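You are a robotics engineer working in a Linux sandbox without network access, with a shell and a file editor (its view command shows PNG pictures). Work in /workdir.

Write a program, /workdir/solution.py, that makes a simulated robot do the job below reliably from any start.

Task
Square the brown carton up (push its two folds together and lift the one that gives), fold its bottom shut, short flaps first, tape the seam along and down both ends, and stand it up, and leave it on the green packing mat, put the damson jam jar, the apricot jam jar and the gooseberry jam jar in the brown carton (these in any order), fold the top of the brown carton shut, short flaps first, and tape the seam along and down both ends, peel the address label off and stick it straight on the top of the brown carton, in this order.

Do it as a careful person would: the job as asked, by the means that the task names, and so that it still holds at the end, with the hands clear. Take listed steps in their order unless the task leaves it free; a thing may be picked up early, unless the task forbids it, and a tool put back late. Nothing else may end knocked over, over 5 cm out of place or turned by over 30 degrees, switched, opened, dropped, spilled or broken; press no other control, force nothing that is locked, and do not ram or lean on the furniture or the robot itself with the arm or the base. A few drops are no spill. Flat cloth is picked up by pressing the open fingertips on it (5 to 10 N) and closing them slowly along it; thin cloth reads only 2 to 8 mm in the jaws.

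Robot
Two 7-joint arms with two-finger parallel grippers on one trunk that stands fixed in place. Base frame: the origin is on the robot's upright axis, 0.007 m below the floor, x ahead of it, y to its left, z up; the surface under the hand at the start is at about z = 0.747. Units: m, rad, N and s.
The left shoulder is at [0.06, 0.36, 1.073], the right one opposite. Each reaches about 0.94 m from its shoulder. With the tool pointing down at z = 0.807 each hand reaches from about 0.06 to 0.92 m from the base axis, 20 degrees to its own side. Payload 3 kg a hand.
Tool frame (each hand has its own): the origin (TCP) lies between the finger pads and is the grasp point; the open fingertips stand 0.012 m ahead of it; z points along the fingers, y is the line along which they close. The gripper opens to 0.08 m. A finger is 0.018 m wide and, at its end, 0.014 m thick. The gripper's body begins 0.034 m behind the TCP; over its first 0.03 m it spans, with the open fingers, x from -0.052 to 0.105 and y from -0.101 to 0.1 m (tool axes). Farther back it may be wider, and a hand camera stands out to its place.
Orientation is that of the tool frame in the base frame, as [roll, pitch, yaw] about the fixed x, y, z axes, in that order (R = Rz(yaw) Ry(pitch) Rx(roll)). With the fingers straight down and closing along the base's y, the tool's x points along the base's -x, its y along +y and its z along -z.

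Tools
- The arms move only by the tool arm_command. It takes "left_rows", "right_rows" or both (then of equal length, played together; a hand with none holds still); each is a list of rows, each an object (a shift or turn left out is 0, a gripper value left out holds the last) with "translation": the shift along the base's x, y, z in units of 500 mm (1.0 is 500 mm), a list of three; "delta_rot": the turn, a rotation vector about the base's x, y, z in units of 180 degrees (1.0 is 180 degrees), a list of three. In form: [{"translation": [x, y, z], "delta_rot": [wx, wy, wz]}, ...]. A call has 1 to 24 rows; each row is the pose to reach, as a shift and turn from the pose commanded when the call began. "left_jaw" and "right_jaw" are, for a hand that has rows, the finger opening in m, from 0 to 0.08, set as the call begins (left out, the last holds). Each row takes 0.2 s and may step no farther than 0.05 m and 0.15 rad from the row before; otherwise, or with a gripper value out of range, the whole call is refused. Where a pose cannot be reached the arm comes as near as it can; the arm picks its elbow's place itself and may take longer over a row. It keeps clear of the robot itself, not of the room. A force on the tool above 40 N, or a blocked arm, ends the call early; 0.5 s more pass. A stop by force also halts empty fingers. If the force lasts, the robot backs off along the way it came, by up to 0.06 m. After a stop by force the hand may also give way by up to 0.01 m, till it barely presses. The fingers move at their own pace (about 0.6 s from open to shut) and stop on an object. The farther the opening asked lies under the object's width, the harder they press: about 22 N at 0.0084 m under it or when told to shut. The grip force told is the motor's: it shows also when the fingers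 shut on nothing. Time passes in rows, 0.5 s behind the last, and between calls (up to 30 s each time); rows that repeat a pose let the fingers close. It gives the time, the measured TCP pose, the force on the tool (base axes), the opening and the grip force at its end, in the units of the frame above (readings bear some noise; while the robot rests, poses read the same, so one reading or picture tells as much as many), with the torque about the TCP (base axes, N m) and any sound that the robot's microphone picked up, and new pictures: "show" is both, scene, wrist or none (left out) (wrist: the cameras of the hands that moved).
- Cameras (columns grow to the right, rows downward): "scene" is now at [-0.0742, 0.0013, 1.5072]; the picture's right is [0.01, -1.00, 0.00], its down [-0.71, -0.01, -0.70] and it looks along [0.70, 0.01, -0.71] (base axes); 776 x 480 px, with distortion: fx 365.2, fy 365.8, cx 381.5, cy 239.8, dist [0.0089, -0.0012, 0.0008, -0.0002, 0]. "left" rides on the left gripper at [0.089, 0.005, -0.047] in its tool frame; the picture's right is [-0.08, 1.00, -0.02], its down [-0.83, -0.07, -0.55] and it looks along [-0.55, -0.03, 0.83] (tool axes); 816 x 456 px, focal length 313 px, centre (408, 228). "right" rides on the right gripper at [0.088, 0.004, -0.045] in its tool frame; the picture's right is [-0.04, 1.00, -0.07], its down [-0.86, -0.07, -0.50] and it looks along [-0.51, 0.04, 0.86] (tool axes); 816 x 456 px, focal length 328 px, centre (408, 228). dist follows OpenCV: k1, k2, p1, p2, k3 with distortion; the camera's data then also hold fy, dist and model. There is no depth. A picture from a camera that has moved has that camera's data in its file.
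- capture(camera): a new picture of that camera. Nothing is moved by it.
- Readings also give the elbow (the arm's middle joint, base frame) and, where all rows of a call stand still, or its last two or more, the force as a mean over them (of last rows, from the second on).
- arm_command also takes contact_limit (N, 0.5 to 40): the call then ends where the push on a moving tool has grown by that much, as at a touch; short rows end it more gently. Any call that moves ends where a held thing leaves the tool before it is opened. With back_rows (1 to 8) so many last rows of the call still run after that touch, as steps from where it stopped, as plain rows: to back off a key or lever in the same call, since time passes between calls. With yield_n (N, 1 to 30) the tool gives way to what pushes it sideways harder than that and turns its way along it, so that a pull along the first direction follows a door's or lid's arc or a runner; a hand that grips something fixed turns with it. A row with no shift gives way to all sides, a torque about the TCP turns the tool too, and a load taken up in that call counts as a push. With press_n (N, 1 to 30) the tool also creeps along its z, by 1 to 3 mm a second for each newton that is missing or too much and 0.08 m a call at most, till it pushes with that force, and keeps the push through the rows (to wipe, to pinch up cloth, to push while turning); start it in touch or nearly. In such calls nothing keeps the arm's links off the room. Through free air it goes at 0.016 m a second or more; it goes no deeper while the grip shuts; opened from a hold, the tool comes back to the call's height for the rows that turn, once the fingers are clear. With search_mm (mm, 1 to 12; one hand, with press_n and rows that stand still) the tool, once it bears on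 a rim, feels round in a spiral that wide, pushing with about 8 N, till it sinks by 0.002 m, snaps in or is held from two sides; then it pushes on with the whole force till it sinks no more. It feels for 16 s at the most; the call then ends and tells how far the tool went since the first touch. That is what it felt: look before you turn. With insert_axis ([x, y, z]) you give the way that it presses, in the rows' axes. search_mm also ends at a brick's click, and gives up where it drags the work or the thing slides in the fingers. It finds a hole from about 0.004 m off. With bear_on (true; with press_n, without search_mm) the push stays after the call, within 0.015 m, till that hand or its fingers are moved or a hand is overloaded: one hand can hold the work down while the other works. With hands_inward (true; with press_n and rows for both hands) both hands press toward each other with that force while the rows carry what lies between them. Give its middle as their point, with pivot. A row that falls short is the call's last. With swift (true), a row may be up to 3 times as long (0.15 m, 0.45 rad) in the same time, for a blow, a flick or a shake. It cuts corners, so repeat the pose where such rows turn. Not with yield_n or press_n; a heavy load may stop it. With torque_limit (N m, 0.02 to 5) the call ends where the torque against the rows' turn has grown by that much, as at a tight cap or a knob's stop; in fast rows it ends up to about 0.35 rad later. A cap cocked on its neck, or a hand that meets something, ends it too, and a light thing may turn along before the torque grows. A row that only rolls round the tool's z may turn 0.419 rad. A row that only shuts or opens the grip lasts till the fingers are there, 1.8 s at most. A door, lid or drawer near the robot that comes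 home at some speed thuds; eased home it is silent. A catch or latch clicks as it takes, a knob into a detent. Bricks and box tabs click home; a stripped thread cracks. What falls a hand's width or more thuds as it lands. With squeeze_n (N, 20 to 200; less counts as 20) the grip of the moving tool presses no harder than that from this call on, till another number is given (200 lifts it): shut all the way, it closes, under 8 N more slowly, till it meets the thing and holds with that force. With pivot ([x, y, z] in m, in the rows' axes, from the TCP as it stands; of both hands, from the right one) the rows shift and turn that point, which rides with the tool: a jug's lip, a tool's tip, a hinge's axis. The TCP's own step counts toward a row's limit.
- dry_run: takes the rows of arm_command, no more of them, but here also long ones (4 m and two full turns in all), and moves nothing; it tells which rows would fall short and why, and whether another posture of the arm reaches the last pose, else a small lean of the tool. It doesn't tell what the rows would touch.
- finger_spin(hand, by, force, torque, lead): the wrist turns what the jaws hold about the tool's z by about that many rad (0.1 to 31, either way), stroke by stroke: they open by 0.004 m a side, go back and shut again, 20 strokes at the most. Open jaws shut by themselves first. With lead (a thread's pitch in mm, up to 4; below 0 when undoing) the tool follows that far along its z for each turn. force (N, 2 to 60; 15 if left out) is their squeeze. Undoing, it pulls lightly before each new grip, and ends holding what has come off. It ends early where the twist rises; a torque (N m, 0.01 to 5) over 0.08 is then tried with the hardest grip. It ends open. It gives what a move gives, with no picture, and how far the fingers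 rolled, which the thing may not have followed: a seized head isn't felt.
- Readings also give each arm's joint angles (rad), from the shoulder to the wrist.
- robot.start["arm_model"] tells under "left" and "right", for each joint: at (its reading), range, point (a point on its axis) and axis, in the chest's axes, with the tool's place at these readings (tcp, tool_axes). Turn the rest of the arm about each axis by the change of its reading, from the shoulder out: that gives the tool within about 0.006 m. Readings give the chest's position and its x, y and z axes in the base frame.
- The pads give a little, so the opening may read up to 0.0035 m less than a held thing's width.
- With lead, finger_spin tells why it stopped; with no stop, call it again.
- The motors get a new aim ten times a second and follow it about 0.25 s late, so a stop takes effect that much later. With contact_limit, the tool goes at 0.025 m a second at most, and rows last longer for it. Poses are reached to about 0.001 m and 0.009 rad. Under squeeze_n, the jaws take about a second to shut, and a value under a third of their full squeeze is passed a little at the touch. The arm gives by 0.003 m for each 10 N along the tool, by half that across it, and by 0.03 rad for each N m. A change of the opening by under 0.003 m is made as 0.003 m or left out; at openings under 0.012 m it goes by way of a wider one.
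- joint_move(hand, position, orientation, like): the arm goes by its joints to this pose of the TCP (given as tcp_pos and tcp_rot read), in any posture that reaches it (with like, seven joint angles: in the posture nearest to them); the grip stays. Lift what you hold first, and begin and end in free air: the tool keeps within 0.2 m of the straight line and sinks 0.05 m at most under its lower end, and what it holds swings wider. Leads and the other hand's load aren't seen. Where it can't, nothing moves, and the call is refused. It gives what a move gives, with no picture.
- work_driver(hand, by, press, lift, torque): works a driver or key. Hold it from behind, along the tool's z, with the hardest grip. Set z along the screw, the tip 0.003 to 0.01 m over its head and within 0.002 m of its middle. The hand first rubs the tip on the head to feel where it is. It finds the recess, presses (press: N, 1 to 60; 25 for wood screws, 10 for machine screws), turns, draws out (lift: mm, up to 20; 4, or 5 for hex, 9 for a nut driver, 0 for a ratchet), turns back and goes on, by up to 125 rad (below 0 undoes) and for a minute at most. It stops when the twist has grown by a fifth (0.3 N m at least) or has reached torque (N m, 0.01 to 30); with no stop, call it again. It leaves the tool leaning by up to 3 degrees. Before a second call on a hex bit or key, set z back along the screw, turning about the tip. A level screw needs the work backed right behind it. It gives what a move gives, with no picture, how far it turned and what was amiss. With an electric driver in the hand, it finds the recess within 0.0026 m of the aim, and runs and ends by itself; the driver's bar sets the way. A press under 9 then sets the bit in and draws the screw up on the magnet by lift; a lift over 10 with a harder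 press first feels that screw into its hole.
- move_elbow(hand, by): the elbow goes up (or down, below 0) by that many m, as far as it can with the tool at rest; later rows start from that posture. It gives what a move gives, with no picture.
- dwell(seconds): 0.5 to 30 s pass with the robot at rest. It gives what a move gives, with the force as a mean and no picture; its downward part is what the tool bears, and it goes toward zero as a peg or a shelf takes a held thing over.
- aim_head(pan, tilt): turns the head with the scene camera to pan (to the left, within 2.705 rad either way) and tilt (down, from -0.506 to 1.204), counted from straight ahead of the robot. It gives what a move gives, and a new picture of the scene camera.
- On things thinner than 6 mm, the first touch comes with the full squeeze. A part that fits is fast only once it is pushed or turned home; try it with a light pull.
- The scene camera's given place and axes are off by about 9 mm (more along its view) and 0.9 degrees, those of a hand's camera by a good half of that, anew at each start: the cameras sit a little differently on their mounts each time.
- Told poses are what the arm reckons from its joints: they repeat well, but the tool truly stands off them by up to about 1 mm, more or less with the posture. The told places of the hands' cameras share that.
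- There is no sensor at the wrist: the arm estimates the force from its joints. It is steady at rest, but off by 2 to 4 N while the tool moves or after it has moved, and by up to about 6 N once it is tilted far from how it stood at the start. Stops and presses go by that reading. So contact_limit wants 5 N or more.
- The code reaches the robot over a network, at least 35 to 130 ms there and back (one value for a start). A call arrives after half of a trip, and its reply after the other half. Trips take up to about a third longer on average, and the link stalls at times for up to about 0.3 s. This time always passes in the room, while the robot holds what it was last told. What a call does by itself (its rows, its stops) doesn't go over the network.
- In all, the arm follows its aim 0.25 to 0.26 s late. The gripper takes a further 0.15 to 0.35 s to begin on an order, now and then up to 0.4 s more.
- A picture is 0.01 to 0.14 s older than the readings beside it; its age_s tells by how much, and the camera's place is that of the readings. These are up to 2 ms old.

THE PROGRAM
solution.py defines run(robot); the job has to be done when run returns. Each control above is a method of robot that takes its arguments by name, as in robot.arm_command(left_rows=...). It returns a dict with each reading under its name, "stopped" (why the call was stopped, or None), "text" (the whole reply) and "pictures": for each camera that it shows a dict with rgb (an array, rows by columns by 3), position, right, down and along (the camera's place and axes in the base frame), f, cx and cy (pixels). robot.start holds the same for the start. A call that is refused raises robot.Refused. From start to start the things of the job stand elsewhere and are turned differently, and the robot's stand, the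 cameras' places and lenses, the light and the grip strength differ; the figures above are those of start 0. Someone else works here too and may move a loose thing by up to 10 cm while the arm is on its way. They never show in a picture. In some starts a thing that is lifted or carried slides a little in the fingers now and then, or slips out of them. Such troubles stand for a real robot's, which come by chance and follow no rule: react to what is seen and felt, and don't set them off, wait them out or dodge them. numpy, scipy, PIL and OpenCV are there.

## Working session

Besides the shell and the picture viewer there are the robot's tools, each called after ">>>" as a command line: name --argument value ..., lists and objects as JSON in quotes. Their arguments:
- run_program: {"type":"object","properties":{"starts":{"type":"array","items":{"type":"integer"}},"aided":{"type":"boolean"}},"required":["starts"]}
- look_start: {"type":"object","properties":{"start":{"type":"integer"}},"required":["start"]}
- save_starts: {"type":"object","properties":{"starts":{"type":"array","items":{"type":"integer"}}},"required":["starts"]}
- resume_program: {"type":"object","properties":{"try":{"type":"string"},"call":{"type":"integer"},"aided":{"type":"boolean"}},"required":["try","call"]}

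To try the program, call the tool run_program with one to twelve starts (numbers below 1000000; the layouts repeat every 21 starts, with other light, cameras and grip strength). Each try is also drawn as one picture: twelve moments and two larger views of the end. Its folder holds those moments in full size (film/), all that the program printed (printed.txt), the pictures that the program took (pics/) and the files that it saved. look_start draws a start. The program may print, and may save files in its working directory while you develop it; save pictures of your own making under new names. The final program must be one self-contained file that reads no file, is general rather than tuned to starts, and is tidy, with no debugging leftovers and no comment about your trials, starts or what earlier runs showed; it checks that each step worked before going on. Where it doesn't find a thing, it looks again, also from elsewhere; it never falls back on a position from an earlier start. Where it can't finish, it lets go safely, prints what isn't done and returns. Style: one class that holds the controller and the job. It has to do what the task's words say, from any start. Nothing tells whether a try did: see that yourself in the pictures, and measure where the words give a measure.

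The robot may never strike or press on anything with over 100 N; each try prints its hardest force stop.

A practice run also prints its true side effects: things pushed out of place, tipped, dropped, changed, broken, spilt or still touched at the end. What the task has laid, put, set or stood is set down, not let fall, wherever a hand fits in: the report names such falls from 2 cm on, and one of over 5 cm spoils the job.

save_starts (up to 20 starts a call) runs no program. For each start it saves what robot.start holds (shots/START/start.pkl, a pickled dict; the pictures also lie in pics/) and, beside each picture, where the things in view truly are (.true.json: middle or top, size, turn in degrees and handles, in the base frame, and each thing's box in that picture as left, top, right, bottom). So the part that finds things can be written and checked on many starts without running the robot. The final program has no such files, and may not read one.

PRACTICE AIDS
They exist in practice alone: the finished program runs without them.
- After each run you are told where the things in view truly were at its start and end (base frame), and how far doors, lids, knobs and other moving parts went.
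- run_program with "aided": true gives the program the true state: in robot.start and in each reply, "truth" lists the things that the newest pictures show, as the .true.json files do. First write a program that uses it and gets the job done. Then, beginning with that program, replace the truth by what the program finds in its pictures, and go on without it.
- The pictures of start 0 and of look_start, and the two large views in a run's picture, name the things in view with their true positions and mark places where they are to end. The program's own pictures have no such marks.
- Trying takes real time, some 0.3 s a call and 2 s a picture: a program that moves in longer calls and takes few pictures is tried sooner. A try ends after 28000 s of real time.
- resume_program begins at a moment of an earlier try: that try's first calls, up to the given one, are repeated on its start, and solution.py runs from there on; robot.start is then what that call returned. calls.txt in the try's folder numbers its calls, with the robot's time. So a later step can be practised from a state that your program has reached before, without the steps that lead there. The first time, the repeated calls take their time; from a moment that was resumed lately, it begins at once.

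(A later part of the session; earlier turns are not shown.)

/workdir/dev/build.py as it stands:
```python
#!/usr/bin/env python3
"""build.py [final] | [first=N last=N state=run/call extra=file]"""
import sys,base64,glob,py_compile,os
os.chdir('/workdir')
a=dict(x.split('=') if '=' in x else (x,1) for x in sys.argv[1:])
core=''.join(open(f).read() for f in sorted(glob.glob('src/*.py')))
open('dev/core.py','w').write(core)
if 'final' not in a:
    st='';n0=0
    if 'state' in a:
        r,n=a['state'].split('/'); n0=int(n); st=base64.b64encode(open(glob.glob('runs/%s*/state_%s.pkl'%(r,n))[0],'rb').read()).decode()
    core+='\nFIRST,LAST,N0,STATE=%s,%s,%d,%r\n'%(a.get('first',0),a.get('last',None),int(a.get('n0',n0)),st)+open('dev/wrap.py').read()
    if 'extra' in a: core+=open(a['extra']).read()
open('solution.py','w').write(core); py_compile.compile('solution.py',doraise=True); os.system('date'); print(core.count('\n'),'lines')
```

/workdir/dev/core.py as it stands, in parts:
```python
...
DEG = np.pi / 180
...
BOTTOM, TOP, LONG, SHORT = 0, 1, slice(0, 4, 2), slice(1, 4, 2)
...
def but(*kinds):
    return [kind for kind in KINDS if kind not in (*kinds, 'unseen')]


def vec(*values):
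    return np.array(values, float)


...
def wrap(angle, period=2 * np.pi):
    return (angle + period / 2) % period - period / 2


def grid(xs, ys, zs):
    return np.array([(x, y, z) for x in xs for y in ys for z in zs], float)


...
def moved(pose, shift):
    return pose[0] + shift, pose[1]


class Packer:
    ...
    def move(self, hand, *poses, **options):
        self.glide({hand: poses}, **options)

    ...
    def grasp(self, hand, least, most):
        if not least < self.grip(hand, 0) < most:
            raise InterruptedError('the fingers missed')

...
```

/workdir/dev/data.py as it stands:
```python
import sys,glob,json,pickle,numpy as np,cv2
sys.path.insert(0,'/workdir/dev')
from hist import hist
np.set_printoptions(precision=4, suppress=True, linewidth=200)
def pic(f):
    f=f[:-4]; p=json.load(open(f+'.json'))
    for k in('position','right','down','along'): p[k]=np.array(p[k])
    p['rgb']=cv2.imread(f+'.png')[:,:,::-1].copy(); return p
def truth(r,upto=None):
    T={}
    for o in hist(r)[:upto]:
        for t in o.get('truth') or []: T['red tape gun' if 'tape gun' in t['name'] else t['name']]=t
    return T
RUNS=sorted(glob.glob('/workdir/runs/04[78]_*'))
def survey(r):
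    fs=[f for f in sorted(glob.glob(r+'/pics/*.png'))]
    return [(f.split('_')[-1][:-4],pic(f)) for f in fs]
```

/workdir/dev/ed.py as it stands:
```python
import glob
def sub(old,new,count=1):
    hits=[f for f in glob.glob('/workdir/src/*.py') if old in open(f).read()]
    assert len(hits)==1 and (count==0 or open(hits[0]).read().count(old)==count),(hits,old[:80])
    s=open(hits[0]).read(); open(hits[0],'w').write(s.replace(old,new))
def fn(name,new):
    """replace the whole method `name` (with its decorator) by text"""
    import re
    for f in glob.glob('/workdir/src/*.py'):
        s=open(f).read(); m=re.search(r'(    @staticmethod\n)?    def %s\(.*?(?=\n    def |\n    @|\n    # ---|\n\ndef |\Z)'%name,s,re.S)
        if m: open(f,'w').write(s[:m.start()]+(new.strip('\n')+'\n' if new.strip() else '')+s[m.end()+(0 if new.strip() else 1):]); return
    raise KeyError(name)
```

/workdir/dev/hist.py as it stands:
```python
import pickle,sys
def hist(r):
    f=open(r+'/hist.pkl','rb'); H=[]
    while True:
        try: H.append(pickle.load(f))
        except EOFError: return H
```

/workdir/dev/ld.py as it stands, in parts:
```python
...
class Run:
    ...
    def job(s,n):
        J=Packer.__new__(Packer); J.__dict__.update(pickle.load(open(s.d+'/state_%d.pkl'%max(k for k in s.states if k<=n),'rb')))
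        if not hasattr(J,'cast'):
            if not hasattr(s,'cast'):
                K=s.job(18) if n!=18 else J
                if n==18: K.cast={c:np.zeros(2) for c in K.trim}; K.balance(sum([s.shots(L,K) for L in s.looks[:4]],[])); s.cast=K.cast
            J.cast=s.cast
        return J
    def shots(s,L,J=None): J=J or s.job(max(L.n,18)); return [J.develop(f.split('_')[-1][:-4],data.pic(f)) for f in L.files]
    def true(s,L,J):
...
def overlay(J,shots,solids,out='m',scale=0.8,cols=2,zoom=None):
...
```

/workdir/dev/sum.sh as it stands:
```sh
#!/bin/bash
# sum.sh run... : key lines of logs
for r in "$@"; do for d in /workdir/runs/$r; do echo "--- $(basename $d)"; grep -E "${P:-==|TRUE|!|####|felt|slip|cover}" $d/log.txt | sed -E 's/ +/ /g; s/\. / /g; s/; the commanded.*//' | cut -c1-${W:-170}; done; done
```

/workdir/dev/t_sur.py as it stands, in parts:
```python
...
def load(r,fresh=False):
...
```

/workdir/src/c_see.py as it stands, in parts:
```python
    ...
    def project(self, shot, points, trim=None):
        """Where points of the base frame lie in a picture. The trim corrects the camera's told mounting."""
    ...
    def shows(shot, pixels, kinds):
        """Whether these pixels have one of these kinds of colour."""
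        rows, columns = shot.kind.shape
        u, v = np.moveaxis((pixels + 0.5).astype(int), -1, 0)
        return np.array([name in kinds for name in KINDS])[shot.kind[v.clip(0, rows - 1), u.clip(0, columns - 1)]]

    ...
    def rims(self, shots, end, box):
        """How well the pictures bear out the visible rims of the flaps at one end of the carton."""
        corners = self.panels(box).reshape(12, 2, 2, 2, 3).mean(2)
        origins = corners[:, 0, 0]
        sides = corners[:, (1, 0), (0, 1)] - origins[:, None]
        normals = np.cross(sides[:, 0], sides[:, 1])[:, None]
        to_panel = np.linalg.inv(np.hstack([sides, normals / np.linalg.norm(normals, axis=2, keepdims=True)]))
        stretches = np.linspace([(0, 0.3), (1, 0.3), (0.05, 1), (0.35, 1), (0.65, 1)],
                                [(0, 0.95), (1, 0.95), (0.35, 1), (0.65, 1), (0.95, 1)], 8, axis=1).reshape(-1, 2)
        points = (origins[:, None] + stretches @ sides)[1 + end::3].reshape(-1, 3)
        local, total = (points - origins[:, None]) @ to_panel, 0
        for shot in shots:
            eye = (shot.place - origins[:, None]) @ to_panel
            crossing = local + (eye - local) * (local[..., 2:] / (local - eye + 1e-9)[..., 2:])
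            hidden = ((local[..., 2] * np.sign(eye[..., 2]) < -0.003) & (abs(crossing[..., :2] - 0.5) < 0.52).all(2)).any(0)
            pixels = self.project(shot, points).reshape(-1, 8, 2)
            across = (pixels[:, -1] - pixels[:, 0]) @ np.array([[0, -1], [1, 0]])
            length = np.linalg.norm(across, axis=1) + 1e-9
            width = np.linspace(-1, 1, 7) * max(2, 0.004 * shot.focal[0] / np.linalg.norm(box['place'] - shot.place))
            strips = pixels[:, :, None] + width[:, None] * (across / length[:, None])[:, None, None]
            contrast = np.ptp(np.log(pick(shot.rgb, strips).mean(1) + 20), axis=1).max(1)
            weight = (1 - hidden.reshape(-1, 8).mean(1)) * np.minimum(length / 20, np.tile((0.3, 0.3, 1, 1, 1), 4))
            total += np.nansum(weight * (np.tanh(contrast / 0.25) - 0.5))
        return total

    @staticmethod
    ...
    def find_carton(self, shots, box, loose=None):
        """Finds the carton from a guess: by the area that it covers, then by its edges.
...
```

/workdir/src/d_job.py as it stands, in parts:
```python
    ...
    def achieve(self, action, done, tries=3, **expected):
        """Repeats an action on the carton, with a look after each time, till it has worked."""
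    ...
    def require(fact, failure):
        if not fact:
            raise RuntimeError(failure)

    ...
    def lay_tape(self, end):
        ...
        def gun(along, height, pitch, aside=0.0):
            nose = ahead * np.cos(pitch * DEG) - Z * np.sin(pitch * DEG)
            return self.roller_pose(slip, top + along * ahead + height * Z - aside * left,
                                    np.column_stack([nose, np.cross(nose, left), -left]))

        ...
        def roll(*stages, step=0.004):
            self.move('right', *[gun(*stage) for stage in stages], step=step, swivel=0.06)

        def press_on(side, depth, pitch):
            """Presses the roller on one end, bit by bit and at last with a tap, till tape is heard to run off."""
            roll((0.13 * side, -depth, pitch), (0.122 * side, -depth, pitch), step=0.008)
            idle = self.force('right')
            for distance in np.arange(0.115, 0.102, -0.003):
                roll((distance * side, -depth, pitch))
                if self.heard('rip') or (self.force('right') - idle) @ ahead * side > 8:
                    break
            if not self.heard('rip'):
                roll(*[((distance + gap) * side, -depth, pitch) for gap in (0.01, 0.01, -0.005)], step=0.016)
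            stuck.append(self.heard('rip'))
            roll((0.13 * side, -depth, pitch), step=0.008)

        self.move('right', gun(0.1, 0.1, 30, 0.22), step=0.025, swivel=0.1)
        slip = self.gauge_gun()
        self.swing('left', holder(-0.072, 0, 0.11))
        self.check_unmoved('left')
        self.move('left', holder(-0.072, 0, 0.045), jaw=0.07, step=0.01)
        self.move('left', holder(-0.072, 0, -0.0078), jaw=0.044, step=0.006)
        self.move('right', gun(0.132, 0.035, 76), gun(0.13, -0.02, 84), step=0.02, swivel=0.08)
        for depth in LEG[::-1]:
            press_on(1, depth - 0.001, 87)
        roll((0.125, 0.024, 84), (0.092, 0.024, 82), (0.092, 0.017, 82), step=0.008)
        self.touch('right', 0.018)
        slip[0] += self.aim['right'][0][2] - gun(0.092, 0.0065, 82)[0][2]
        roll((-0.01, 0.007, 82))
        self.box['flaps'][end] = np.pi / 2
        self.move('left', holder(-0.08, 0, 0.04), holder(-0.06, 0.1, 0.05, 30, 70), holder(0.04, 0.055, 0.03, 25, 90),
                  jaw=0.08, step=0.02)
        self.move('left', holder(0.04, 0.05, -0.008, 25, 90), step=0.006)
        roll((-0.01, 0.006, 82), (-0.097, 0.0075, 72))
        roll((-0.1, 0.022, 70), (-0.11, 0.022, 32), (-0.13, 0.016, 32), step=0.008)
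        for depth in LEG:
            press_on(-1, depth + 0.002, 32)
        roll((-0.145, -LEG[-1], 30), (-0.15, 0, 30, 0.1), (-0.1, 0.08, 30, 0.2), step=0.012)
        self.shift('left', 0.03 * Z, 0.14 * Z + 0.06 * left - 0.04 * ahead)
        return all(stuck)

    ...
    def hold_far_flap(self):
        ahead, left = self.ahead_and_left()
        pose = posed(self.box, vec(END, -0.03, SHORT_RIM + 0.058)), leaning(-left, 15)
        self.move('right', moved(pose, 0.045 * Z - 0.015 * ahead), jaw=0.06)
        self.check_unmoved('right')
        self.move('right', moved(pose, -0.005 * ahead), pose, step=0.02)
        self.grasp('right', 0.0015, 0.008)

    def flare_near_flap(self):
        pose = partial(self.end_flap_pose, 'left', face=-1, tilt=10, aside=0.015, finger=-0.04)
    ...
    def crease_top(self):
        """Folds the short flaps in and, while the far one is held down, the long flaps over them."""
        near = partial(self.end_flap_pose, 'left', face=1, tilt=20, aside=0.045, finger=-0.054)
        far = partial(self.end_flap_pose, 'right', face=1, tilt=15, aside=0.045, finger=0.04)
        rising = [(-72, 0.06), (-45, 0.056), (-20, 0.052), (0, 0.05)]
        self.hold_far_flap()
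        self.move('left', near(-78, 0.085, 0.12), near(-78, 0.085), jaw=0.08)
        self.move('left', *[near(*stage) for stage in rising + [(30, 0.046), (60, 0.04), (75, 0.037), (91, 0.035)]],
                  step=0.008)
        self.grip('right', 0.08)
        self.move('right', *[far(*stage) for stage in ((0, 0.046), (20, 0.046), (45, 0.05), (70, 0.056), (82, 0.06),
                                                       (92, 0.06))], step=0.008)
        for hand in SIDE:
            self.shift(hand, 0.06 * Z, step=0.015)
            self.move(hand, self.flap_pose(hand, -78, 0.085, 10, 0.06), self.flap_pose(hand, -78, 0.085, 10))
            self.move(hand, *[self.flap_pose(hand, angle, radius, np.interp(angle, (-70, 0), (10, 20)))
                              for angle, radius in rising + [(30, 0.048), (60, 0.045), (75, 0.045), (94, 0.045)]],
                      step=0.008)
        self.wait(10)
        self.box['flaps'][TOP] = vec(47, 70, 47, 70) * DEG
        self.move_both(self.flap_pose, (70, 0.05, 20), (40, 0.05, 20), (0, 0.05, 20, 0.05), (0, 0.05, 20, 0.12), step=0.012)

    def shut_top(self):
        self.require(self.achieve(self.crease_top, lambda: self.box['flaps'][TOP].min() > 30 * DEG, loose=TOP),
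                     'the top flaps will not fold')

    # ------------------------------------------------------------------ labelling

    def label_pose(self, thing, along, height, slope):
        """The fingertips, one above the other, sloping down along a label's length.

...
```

View /workdir/pics/m.png

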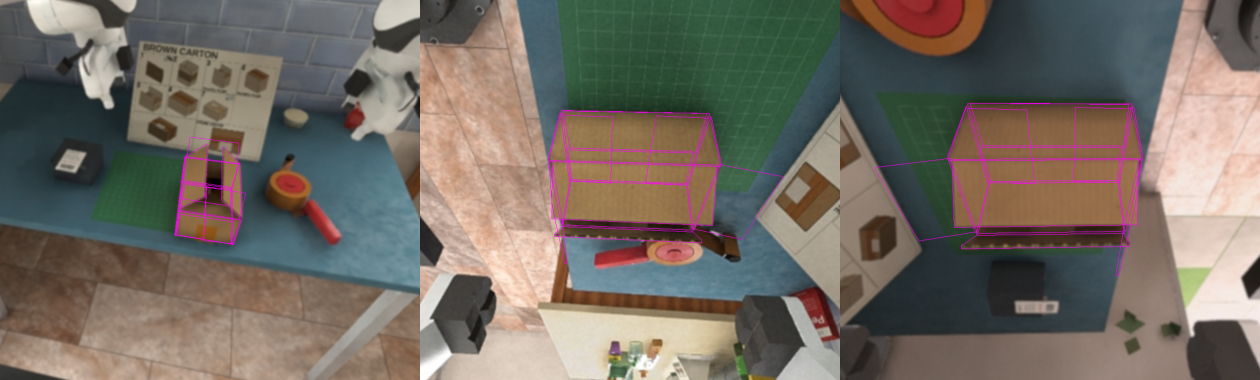

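```bash
cd /workdir/dev && export OMP_NUM_THREADS=1; cat > _e.py <<'EOF'
from ed import *
sub("""        local, total = (points - origins[:, None]) @ to_panel, 0
""","""        faces = (origins[:, None] + grid((0.15, 0.5, 0.85), (0.5, 0.8), [0])[:, :2] @ sides)[1 + end::3]
        local, total = (points - origins[:, None]) @ to_panel, 0
""")
sub("""            total += np.nansum(weight * (np.tanh(contrast / 0.25) - 0.5))
""","""            total += np.nansum(weight * (np.tanh(contrast / 0.25) - 0.5))
            total -= 0.4 * self.shows(shot, self.project(shot, faces), but('card', 'orange')).sum()
""")
EOF
python3 _e.py; cat > t_flap.py <<'EOF'
from ld import *
from multiprocessing import Pool
import warnings; warnings.simplefilter('ignore')
def one(d):
    R=Run(d); out=[]; seen=set()
    for L in R.looks:
        if L.who!='inspect': continue
        J=R.job(L.n); t=R.true(L,J)
        if t is None or J.box['stance'] not in('upright','inverted'): continue
        end=TOP if J.box['stance']=='upright' else BOTTOM
        f=t['flaps'][end]
        if abs(wrap(t['yaw']-J.box['yaw']))>2: f=np.roll(f,2)
        key=(end,*np.nan_to_num(f/DEG/15).round())
        if key in seen: continue
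        seen.add(key); g={**J.box,'flaps':J.box['flaps'].copy()}; g['flaps'][end]=np.where(np.isnan(f),g['flaps'][end],f-0.2)
        b=J.find_carton(R.shots(L,J),g,end); out.append('%s %d %s true %s m%.2f'%(R.name,L.n,(b['flaps'][end]/DEG).round(),(f/DEG).round(),b['match']))
    return '\n'.join(out)
if __name__=='__main__':
    for o in Pool(2).imap(one,[d for p in sys.argv[1:] for d in sorted(glob.glob('/workdir/runs/'+p))]): print(o)
EOF
python3 t_flap.py '05[1267]*' | sed -E 's/\. / /g; s/ +/ /g'
```

```text
051_start0 261 [79 88 79 88.] true [90 91 90 91.] m0.80
051_start0 302 [ 2 -1 -1 0.] true [ 1 -0 0 0.] m0.83
051_start0 318 [-61 -1 -60 1.] true [-60 -0 -60 0.] m0.89
051_start0 337 [-61 -1 -60 -60.] true [-60 -0 -60 -61.] m0.85
052_start0 137 [-0 -2 -1 1.] true [ 0 -0 -0 0.] m0.81
052_start0 155 [-0 88 -1 88.] true [ 0 91 -0 92.] m0.81
052_start0 187 [53 88 53 88.] true [53 91 53 91.] m0.85
052_start0 235 [79 89 79 89.] true [90 92 90 91.] m0.81
052_start14 164 [ 0 2 -0 1.] true [ 0 0 -0 -0.] m0.76
052_start14 182 [ 0 90 -0 94.] true [ 0 89 -0 93.] m0.81
052_start14 214 [54 86 54 90.] true [53 89 53 93.] m0.79
052_start14 262 [79 88 80 90.] true [90 90 90 93.] m0.78
052_start14 355 [ 3 -0 1 1.] true [ 1 -0 -1 0.] m0.83
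052_start14 387 [-61 -0 -59 0.] true [-60 -0 -58 0.] m0.84
052_start14 406 [-61 0 -59 -62.] true [-60 -0 -58 -60.] m0.83
052_start20 136 [ 1 -3 0 1.] true [ 0 0 0 -0.] m0.72
052_start20 154 [-0 91 -1 90.] true [-1 90 -1 93.] m0.78
052_start20 186 [53 87 53 86.] true [53 90 53 93.] m0.80
052_start20 234 [79 90 79 90.] true [90 93 90 93.] m0.78
052_start5 144 [-1 -3 0 2.] true [ 0 0 0 -0.] m0.69
052_start5 162 [ 1 91 0 92.] true [-0 91 -0 91.] m0.79
052_start5 194 [53 87 53 88.] true [53 91 53 91.] m0.85
052_start5 242 [79 88 79 25.] true [90 91 90 91.] m0.76
052_start5 283 [ 0 -1 1 1.] true [ 1 -0 -1 -0.] m0.78
052_start5 299 [-60 -0 -60 0.] true [-60 -0 -60 -0.] m0.81
052_start5 318 [-60 0 -60 -60.] true [-60 -0 -60 -61.] m0.80
056_start0 271 [79 89 79 89.] true [90 92 90 91.] m0.80
057_start5 299 [-61 -0 -62 0.] true [-60 0 -61 0.] m0.79
057_start5 318 [-61 -0 -60 -61.] true [-60 -0 -61 -61.] m0.80
057_start5 422 [46 88 46 16.] true [47 88 46 88.] m0.83
```

```bash
cd /workdir/dev && export OMP_NUM_THREADS=1; cat > _e.py <<'EOF'
from ed import *
fn('shut_top','''
    def shut_top(self):
        def is_folded():
            return self.box['flaps'][TOP, LONG].min() > 30 * DEG and self.box['flaps'][TOP, SHORT].min() > 5 * DEG

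        self.require(self.achieve(self.crease_top, is_folded, loose=TOP), 'the top flaps will not fold')
        self.box['flaps'][TOP, SHORT] = np.pi / 2
''')
sub("self.box['flaps'][TOP] = vec(47, 70, 47, 70) * DEG","self.box['flaps'][TOP] = vec(47, 88, 47, 88) * DEG")
sub("""        self.move('right', moved(pose, -0.005 * ahead), pose, step=0.02)
        self.grasp('right', 0.0015, 0.008)
""","""        self.move('right', moved(pose, -0.005 * ahead), pose, step=0.02)
        if self.box['flaps'][TOP, 1] < 25 * DEG:
            self.grasp('right', 0.0015, 0.008)
""")
EOF
python3 _e.py; python3 - <<'EOF'
import pickle,numpy as np
f='/workdir/runs/057_start5/state_422.pkl'; d=pickle.load(open(f,'rb')); d['box']['flaps'][1,1::2]=np.pi/2; pickle.dump(d,open(f,'wb'))
EOF
./build.py first=7 state=057_start5/422
```

```text
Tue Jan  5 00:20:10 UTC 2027
1449 lines
```

>>> resume_program --try "057_start5" --call 422 --aided true

```text
start 5: the program ran to its end; ended at 930 s after 118 calls; force stops 0; side effects: none; picture: runs/058_start5/film.png
truly, at the start (base frame, m): brown carton middle [0.703, 0.12, 0.738], turned -73.0 degrees; green packing mat top [0.723, 0.076, 0.736], turned -90.0 degrees; damson jam jar middle [0.545, -0.048, 0.769], turned 165.0 degrees; brown carton inside top [0.663, 0.108, 0.81], turned -73.0 degrees; apricot jam jar middle [0.559, -0.144, 0.769], turned -129.0 degrees; gooseberry jam jar middle [0.832, -0.142, 0.769], turned 106.0 degrees; address label middle [0.706, 0.353, 0.811], turned -94.0 degrees; red tape gun middle [0.74, -0.27, 0.765], turned 26.0 degrees; brown carton back bottom flap middle [0.663, -0.038, 0.747], turned to 0.0 degrees (shut 90.0, open 0.0); brown carton back wall middle [0.744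, -0.014, 0.747], turned to 178.0 degrees (shut 90.0, open 0.0); brown carton back top flap middle [0.824, 0.01, 0.747], turned to 0.0 degrees (shut 90.0, open 0.0); label feeder middle [0.746, 0.351, 0.774], turned -94.0 degrees; brown carton front bottom flap middle [0.623, 0.096, 0.738], turned to 0.0 degrees (shut 90.0, open 0.0); brown carton left bottom flap middle [0.618, 0.126, 0.744], turned to 0.0 degrees (shut 90.0, open 0.0); brown carton left wall middle [0.694, 0.149, 0.744], turned to 2.0 degrees (shut 90.0, open 0.0); brown carton front top flap middle [0.783, 0.144, 0.738], turned to 0.0 degrees (shut 90.0, open 0.0)
truly, at the end (base frame, m): brown carton middle [0.665, 0.039, 0.786], turned 2.0 degrees; green packing mat top [0.723, 0.076, 0.736], turned -90.0 degrees; address label middle [0.667, 0.002, 0.836], turned -87.0 degrees; brown carton back top flap middle [0.665, -0.069, 0.834], turned to 90.2 degrees (shut 90.0, open 0.0); brown carton front top flap middle [0.666, 0.003, 0.834], turned to 90.3 degrees (shut 90.0, open 0.0); red tape gun middle [0.739, -0.27, 0.765], turned 26.0 degrees; brown carton back wall middle [0.666, -0.105, 0.786], turned to 88.6 degrees (shut 90.0, open 0.0); brown carton left top flap middle [0.599, -0.036, 0.831], turned to 89.9 degrees (shut 90.0, open 0.0); label feeder middle [0.746, 0.351, 0.774], turned -94.0 degrees; brown carton right top flap middle [0.732, -0.029, 0.831], turned to 89.9 degrees (shut 90.0, open 0.0); brown carton left wall middle [0.564, -0.037, 0.786], turned to 91.4 degrees (shut 90.0, open 0.0); brown carton right wall middle [0.767, -0.029, 0.786], turned to 91.4 degrees (shut 90.0, open 0.0)
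truly, parts that move: brown carton back bottom flap turns from 90 (shut) to 0 (open) degrees: 0 at the start, 0 to 90.1 on the way, 90 at the end; brown carton back wall turns from 90 (shut) to 0 (open) degrees: 178 at the start, 88.6 to 178 on the way, 88.6 at the end; brown carton back top flap turns from 90 (shut) to 0 (open) degrees: 0 at the start, -103.3 to 90.3 on the way, 90.2 at the end; brown carton front bottom flap turns from 90 (shut) to 0 (open) degrees: 0 at the start, 0 to 0 on the way, 0 at the end; brown carton left bottom flap turns from 90 (shut) to 0 (open) degrees: 0 at the start, 0 to 0 on the way, 0 at the end; brown carton left wall turns from 90 (shut) to 0 (open) degrees: 2 at the start, 2 to 91.4 on the way, 91.4 at the end; brown carton front top flap turns from 90 (shut) to 0 (open) degrees: 0 at the start, -105.3 to 90.3 on the way, 90.3 at the end; brown carton left top flap turns from 90 (shut) to 0 (open) degrees: 0.2 at the start, -106.1 to 90.1 on the way, 89.9 at the end
The carton is packed, taped and labelled.
```

```bash
cd /workdir/dev; ./sum.sh '058*'; grep -E "~|label" ../runs/058_start5/log.txt | sed -E 's/ +/ /g' | cut -c1-130; python3 - <<'EOF'
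from ld import *
R=Run('058_start5')
print([(o['n'],o['left_grip_width'],o['left_gripper_force']) for o in R.H if 'label' in o['who'] and o['call']!='capture'])
Ls=[L for L in R.looks if L.who=='inspect']
L=Ls[-1]; J=R.job(L.n); sh=R.shots(L,J); print(L.n)
overlay(J,sh,[],scale=1.0,cols=3,zoom=(J.box['place']+0.03*Z,420,300))
EOF
```

```text
--- 058_start5
422 #### STEP 7 tape its top
 slip [0.001 0.001 0 ]
 cover ends True
498 == inspect upright [ 0.665 -0.032 0.786] yaw 2.2 ang 91.5 [88 90 88 90 90 90 90 90.] match 0.84
 TRUE err [-0.4 0.3 0.1] rpy [ -0 -0 -178.] ang 91.4 [nan nan 90 nan 90 90 90 90.]
 cover 1.0
498 #### STEP 8 stick the label on
522 == inspect upright [ 0.664 -0.032 0.786] yaw 2.3 ang 91.6 [88 90 88 90 90 90 90 90.] match 0.77
 TRUE err [-0.5 -0.2 0.1] rpy [ -0 0 -177.8] ang 91.4 [nan nan 90 nan 90 90 90 90.]
540 == inspect upright [ 0.665 -0.032 0.786] yaw 2.2 ang 91.6 [88 90 88 90 90 90 90 90.] match 0.79
 TRUE err [-0.3 0.7 0.1] rpy [ -0 -0.1 -177.9] ang 91.4 [nan nan 90 nan 90 90 90 90.]
540 #### END t930 cpu 5
447 t763 roll<press_on:1097 R[ 0.8 -0.027 0.975] F[ 6 2 -5] w0.0219 ~ heard: rip 
452 t769 roll<press_on:1097 R[ 0.8 -0.027 0.992] F[ 6 2 -5] w0.0219 ~ heard: rip 
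457 t774 roll<press_on:1097 R[ 0.8 -0.026 1.005] F[ 6 3 -5] w0.0219 ~ heard: rip 
465 t783 touch<lay_tape:212 R[ 0.765 -0.027 1.028] F[1 1 4] w0.0219 ~ heard: rip 
466 t788 roll<lay_tape:1097 R[ 0.672 -0.031 1.028] F[3 2 3] w0.0219 ~ heard: rip, rip, rip 
470 t802 roll<lay_tape:1097 R[ 0.573 -0.034 1.028] F[4 3 8] w0.0219 ~ heard: rip, rip, rip, rip 
471 t804 roll<lay_tape:1097 R[ 0.544 -0.035 1.027] F[4 2 3] w0.0219 ~ heard: rip 
475 t813 roll<press_on:1097 R[ 0.417 -0.04 0.947] F[-4 2 -3] w0.0219 ~ heard: rip 
479 t817 roll<press_on:1097 R[ 0.417 -0.04 0.933] F[-4 3 -3] w0.0219 ~ heard: rip 
483 t822 roll<press_on:1097 R[ 0.417 -0.04 0.916] F[-3 1 -4] w0.0219 ~ heard: rip 
485 t828 roll<lay_tape:1097 R[ 0.433 -0.239 1.035] F[ 0 2 -5] w0.0219 ~ heard: snap 
498 #### STEP 8 stick the label on
 homed label [0.705 0.354 0.812] -3.8 0.75 [([0.706, 0.353, 0.811], -94.0)]
504 t858 peel_label<act:1277 L[0.625 0.353 0.837] F[ 0 -3 0] w0.0396 
505 t860 peel_label<act:1278 L[0.668 0.351 0.821] F[-3 -2 -1] w0.0396 
506 t861 grip<peel_label:198 L[0.668 0.351 0.821] F[-3 -2 -1] w0.0114 
507 t863 grip<peel_label:198 L[0.669 0.351 0.824] F[-1 -2 4] w0.0006 
508 t868 peel_label<act:1281 L[0.682 0.35 0.891] F[ 0 -3 -2] w0.0006 
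509 t870 peel_label<act:1281 L[0.687 0.35 0.917] F[-1 -3 -2] w0.0006 
510 t876 lay_label<act:1285 L[0.669 0.057 0.965] F[-1 -1 -1] w0.0006 
511 t878 lay_label<act:1285 L[ 0.665 -0.002 0.92 ] F[ 0 -2 0] w0.0006 
512 t882 lay_label<act:1287 L[ 0.637 -0.003 0.866] F[-1 -2 0] w0.0006 
513 t883 grip<lay_label:198 L[ 0.637 -0.003 0.866] F[-1 -2 0] w0.0204 
514 t886 lay_label<act:1289 L[ 0.617 -0.004 0.895] F[ 0 -1 -2] w0.0204 
515 t889 lay_label<act:1290 L[ 0.617 -0.004 1.005] F[-1 -3 -1] w0.0204 
523 t899 stick_label:1310 L[0.665 0.007 0.878] F[-2 0 0] w0.0000 
524 t901 stick_label:1312 L[0.665 0.006 0.855] F[-2 0 -1] w0.0000 
525 t904 stick_label:1312 L[0.664 0.025 0.855] F[-2 1 -1] w0.0000 
526 t906 stick_label:1312 L[ 0.666 -0.011 0.855] F[-1 0 0] w0.0000 
527 t909 stick_label:1312 L[0.693 0.008 0.856] F[-1 0 -2] w0.0000 
528 t911 stick_label:1312 L[0.693 0.026 0.855] F[-2 0 -1] w0.0000 
529 t914 stick_label:1312 L[ 0.694 -0.01 0.856] F[-1 0 0] w0.0000 
530 t918 stick_label:1312 L[0.637 0.006 0.855] F[-1 0 -1] w0.0000 
531 t920 stick_label:1312 L[0.636 0.024 0.855] F[-1 0 -1] w0.0000 
532 t923 stick_label:1312 L[ 0.638 -0.013 0.855] F[-2 -1 -2] w0.0000 
533 t924 stick_label:1313 L[ 0.638 -0.013 0.995] F[-2 -1 -2] w0.0000 
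[(504, 0.0396, 0.0), (505, 0.0396, 0.0), (506, 0.0114, 0.1), (507, 0.0006, 8.3), (508, 0.0006, 7.6), (509, 0.0006, 7.9), (510, 0.0006, 8.7), (511, 0.0006, 8.3), (512, 0.0006, 7.6), (513, 0.0204, 0.0), (514, 0.0204, 0.0), (515, 0.0204, 0.0), (523, 0.0, 25.3), (524, 0.0, 25.4), (525, 0.0, 26.0), (526, 0.0, 25.4), (527, 0.0, 26.1), (528, 0.0, 25.9), (529, 0.0, 26.0), (530, 0.0, 25.5), (531, 0.0, 25.4), (532, 0.0, 25.6), (533, 0.0, 26.0)]
540
```

View /workdir/pics/m.png

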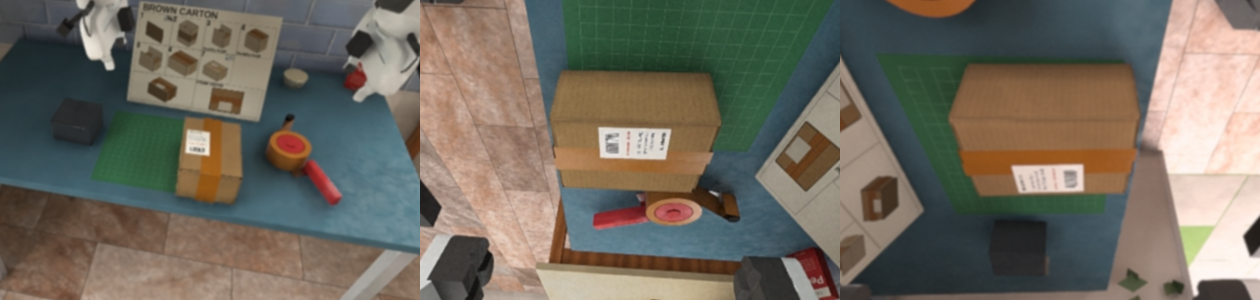

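```bash
cd /workdir/dev && export OMP_NUM_THREADS=1; cat > _e.py <<'EOF'
from ed import *
sub("roll((0.13 * side, -depth, pitch), (0.122 * side, -depth, pitch), step=0.008)","roll((0.126 * side - 0.003, -depth, pitch - 2), (0.121 * side - 0.002, -depth, pitch), step=0.008)")
sub("roll((0.13 * side, -depth, pitch), step=0.008)","roll((0.126 * side - 0.003, -depth, pitch - 2), step=0.008)")
sub("gun(0.132, 0.035, 76), gun(0.13, -0.02, 84)","gun(0.13, 0.03, 72), gun(0.127, -0.015, 81)")
sub("roll((0.125, 0.024, 84), (0.092, 0.024, 82)","roll((0.12, 0.022, 78), (0.092, 0.024, 82)")
sub("(-0.13, 0.016, 32)","(-0.129, 0.016, 30)")
EOF
python3 _e.py; python3 mock.py | sed -E 's/ +/ /g' | cut -c1-100
```

```text
0 t 747 calls 346 pics 115 bay [ 0.67 -0.004] 0 bench [ 0.668 -0.061] [ 0.521 -0.645] [ 0.601 -0.652
1 t 760 calls 354 pics 120 bay [0.656 0.031] 0 bench [ 0.713 -0.112] [ 0.548 -0.613] [ 0.627 -0.622]
2 t 762 calls 358 pics 120 bay [ 0.675 -0.113] 0 bench [ 0.715 -0.1 ] [ 0.55 -0.743] [ 0.63 -0.75] [
3 t 751 calls 346 pics 115 bay [ 0.64 -0.058] 0 bench [ 0.667 -0.06 ] [ 0.529 -0.644] [ 0.609 -0.648
4 t 747 calls 346 pics 115 bay [0.608 0.021] 8 bench [ 0.695 -0.078] [ 0.59 -0.644] [ 0.67 -0.644] [
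5 t 763 calls 354 pics 120 bay [0.6 0.086] 0 bench [ 0.68 -0.024] [ 0.578 -0.54 ] [ 0.658 -0.539] [ 
6 t 748 calls 345 pics 115 bay [ 0.64 -0.099] 0 bench [ 0.682 -0.07 ] [ 0.563 -0.65 ] [ 0.643 -0.652
7 t 764 calls 354 pics 120 bay [0.666 0.004] 0 bench [ 0.721 -0.075] [ 0.604 -0.588] [ 0.684 -0.589]
8 t 749 calls 346 pics 115 bay [ 0.65 -0.011] 0 bench [ 0.66 -0.06] [ 0.499 -0.671] [ 0.578 -0.678] 
9 t 749 calls 346 pics 115 bay [ 0.62 -0.061] 0 bench [ 0.672 -0.098] [ 0.526 -0.713] [ 0.606 -0.719
10 t 750 calls 346 pics 115 bay [ 0.65 -0.131] 0 bench [ 0.686 -0.182] [ 0.51 -0.775] [ 0.59 -0.784]
11 t 748 calls 346 pics 115 bay [ 0.602 -0.028] 0 bench [ 0.687 -0.074] [ 0.553 -0.635] [ 0.633 -0.6
12 t 748 calls 346 pics 115 bay [ 0.624 -0.152] 0 bench [ 0.701 -0.141] [ 0.543 -0.742] [ 0.623 -0.7
13 t 765 calls 354 pics 120 bay [ 0.67 -0.07] 0 bench [ 0.722 -0.092] [ 0.681 -0.668] [ 0.672 -0.589
14 t 785 calls 366 pics 125 bay [ 0.662 -0.001] 0 bench [ 0.71 -0.075] [ 0.654 -0.598] [ 0.734 -0.59
15 t 761 calls 358 pics 120 bay [ 0.639 -0.045] 0 bench [ 0.711 -0.104] [ 0.553 -0.653] [ 0.633 -0.6
16 t 743 calls 346 pics 115 bay [ 0.62 -0.049] 0 bench [ 0.686 -0.062] [ 0.64 -0.647] [ 0.719 -0.638
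17 t 747 calls 346 pics 115 bay [ 0.61 -0.127] 0 bench [ 0.678 -0.096] [ 0.518 -0.707] [ 0.597 -0.71
18 t 747 calls 346 pics 115 bay [ 0.621 -0.056] 0 bench [ 0.691 -0.084] [ 0.542 -0.615] [ 0.622 -0.6
19 t 761 calls 354 pics 120 bay [ 0.645 -0.002] 0 bench [ 0.704 -0.003] [ 0.608 -0.521] [ 0.688 -0.5
20 t 746 calls 346 pics 115 bay [0.631 0.063] 0 bench [ 0.682 -0.055] [ 0.543 -0.562] [ 0.623 -0.567
lay_tape:1130 r jump min -0.439 [0, 1, 4, 8, 12, 17, 19, 20]
lay_tape:1133 r jump min -1.640 [0, 3, 10, 12]
lay_tape:1129 r jump min -0.088 [1, 10]
return_gun:1073 r jump min -1.769 [1, 4, 10, 16, 17, 18, 19, 20]
crease_top:1242 l arms min -0.002 [1, 2, 4, 5, 6, 7, 11, 12, 13, 14, 15, 16, 17, 18, 19, 20]
crease_top:1240 r arms min -0.001 [1, 2, 5, 7, 13, 14, 15, 18, 19]
tip_up:903 r jump min -0.809 [2, 3, 9, 14, 15]
return_gun:1074 r jump min -1.925 [2, 5, 6, 11, 14, 16, 19, 20]
lay_tape:1112 r jump min -0.218 [3]
load_jar:1201 r jump min -0.667 [3, 20]
lay_label:1285 l jump min -1.525 [5, 6, 9, 11, 12, 19]
tip_up:907 r jump min -0.414 [6, 10, 11, 12, 18]
lay_tape:1120 r REACH min -0.005 [7]
return_gun:1075 r jump min -2.401 [7, 13]
crease_top:1247 l arms min 0.002 [7, 13, 19]
crease_top:1247 r arms min 0.002 [7, 13, 14, 19]
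lay_tape:1132 r jump min -0.073 [10]
flare_near_flap:1186 l arms min -0.001 [10, 12]
lay_tape:1120 r jump min -0.198 [13]
slide_to:930 r REACH min -0.005 [19]
crease_top:1233 l jump min -0.216 [19]
```

```bash
cd /workdir/dev && ./build.py
```

```text
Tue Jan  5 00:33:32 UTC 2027
1449 lines
```

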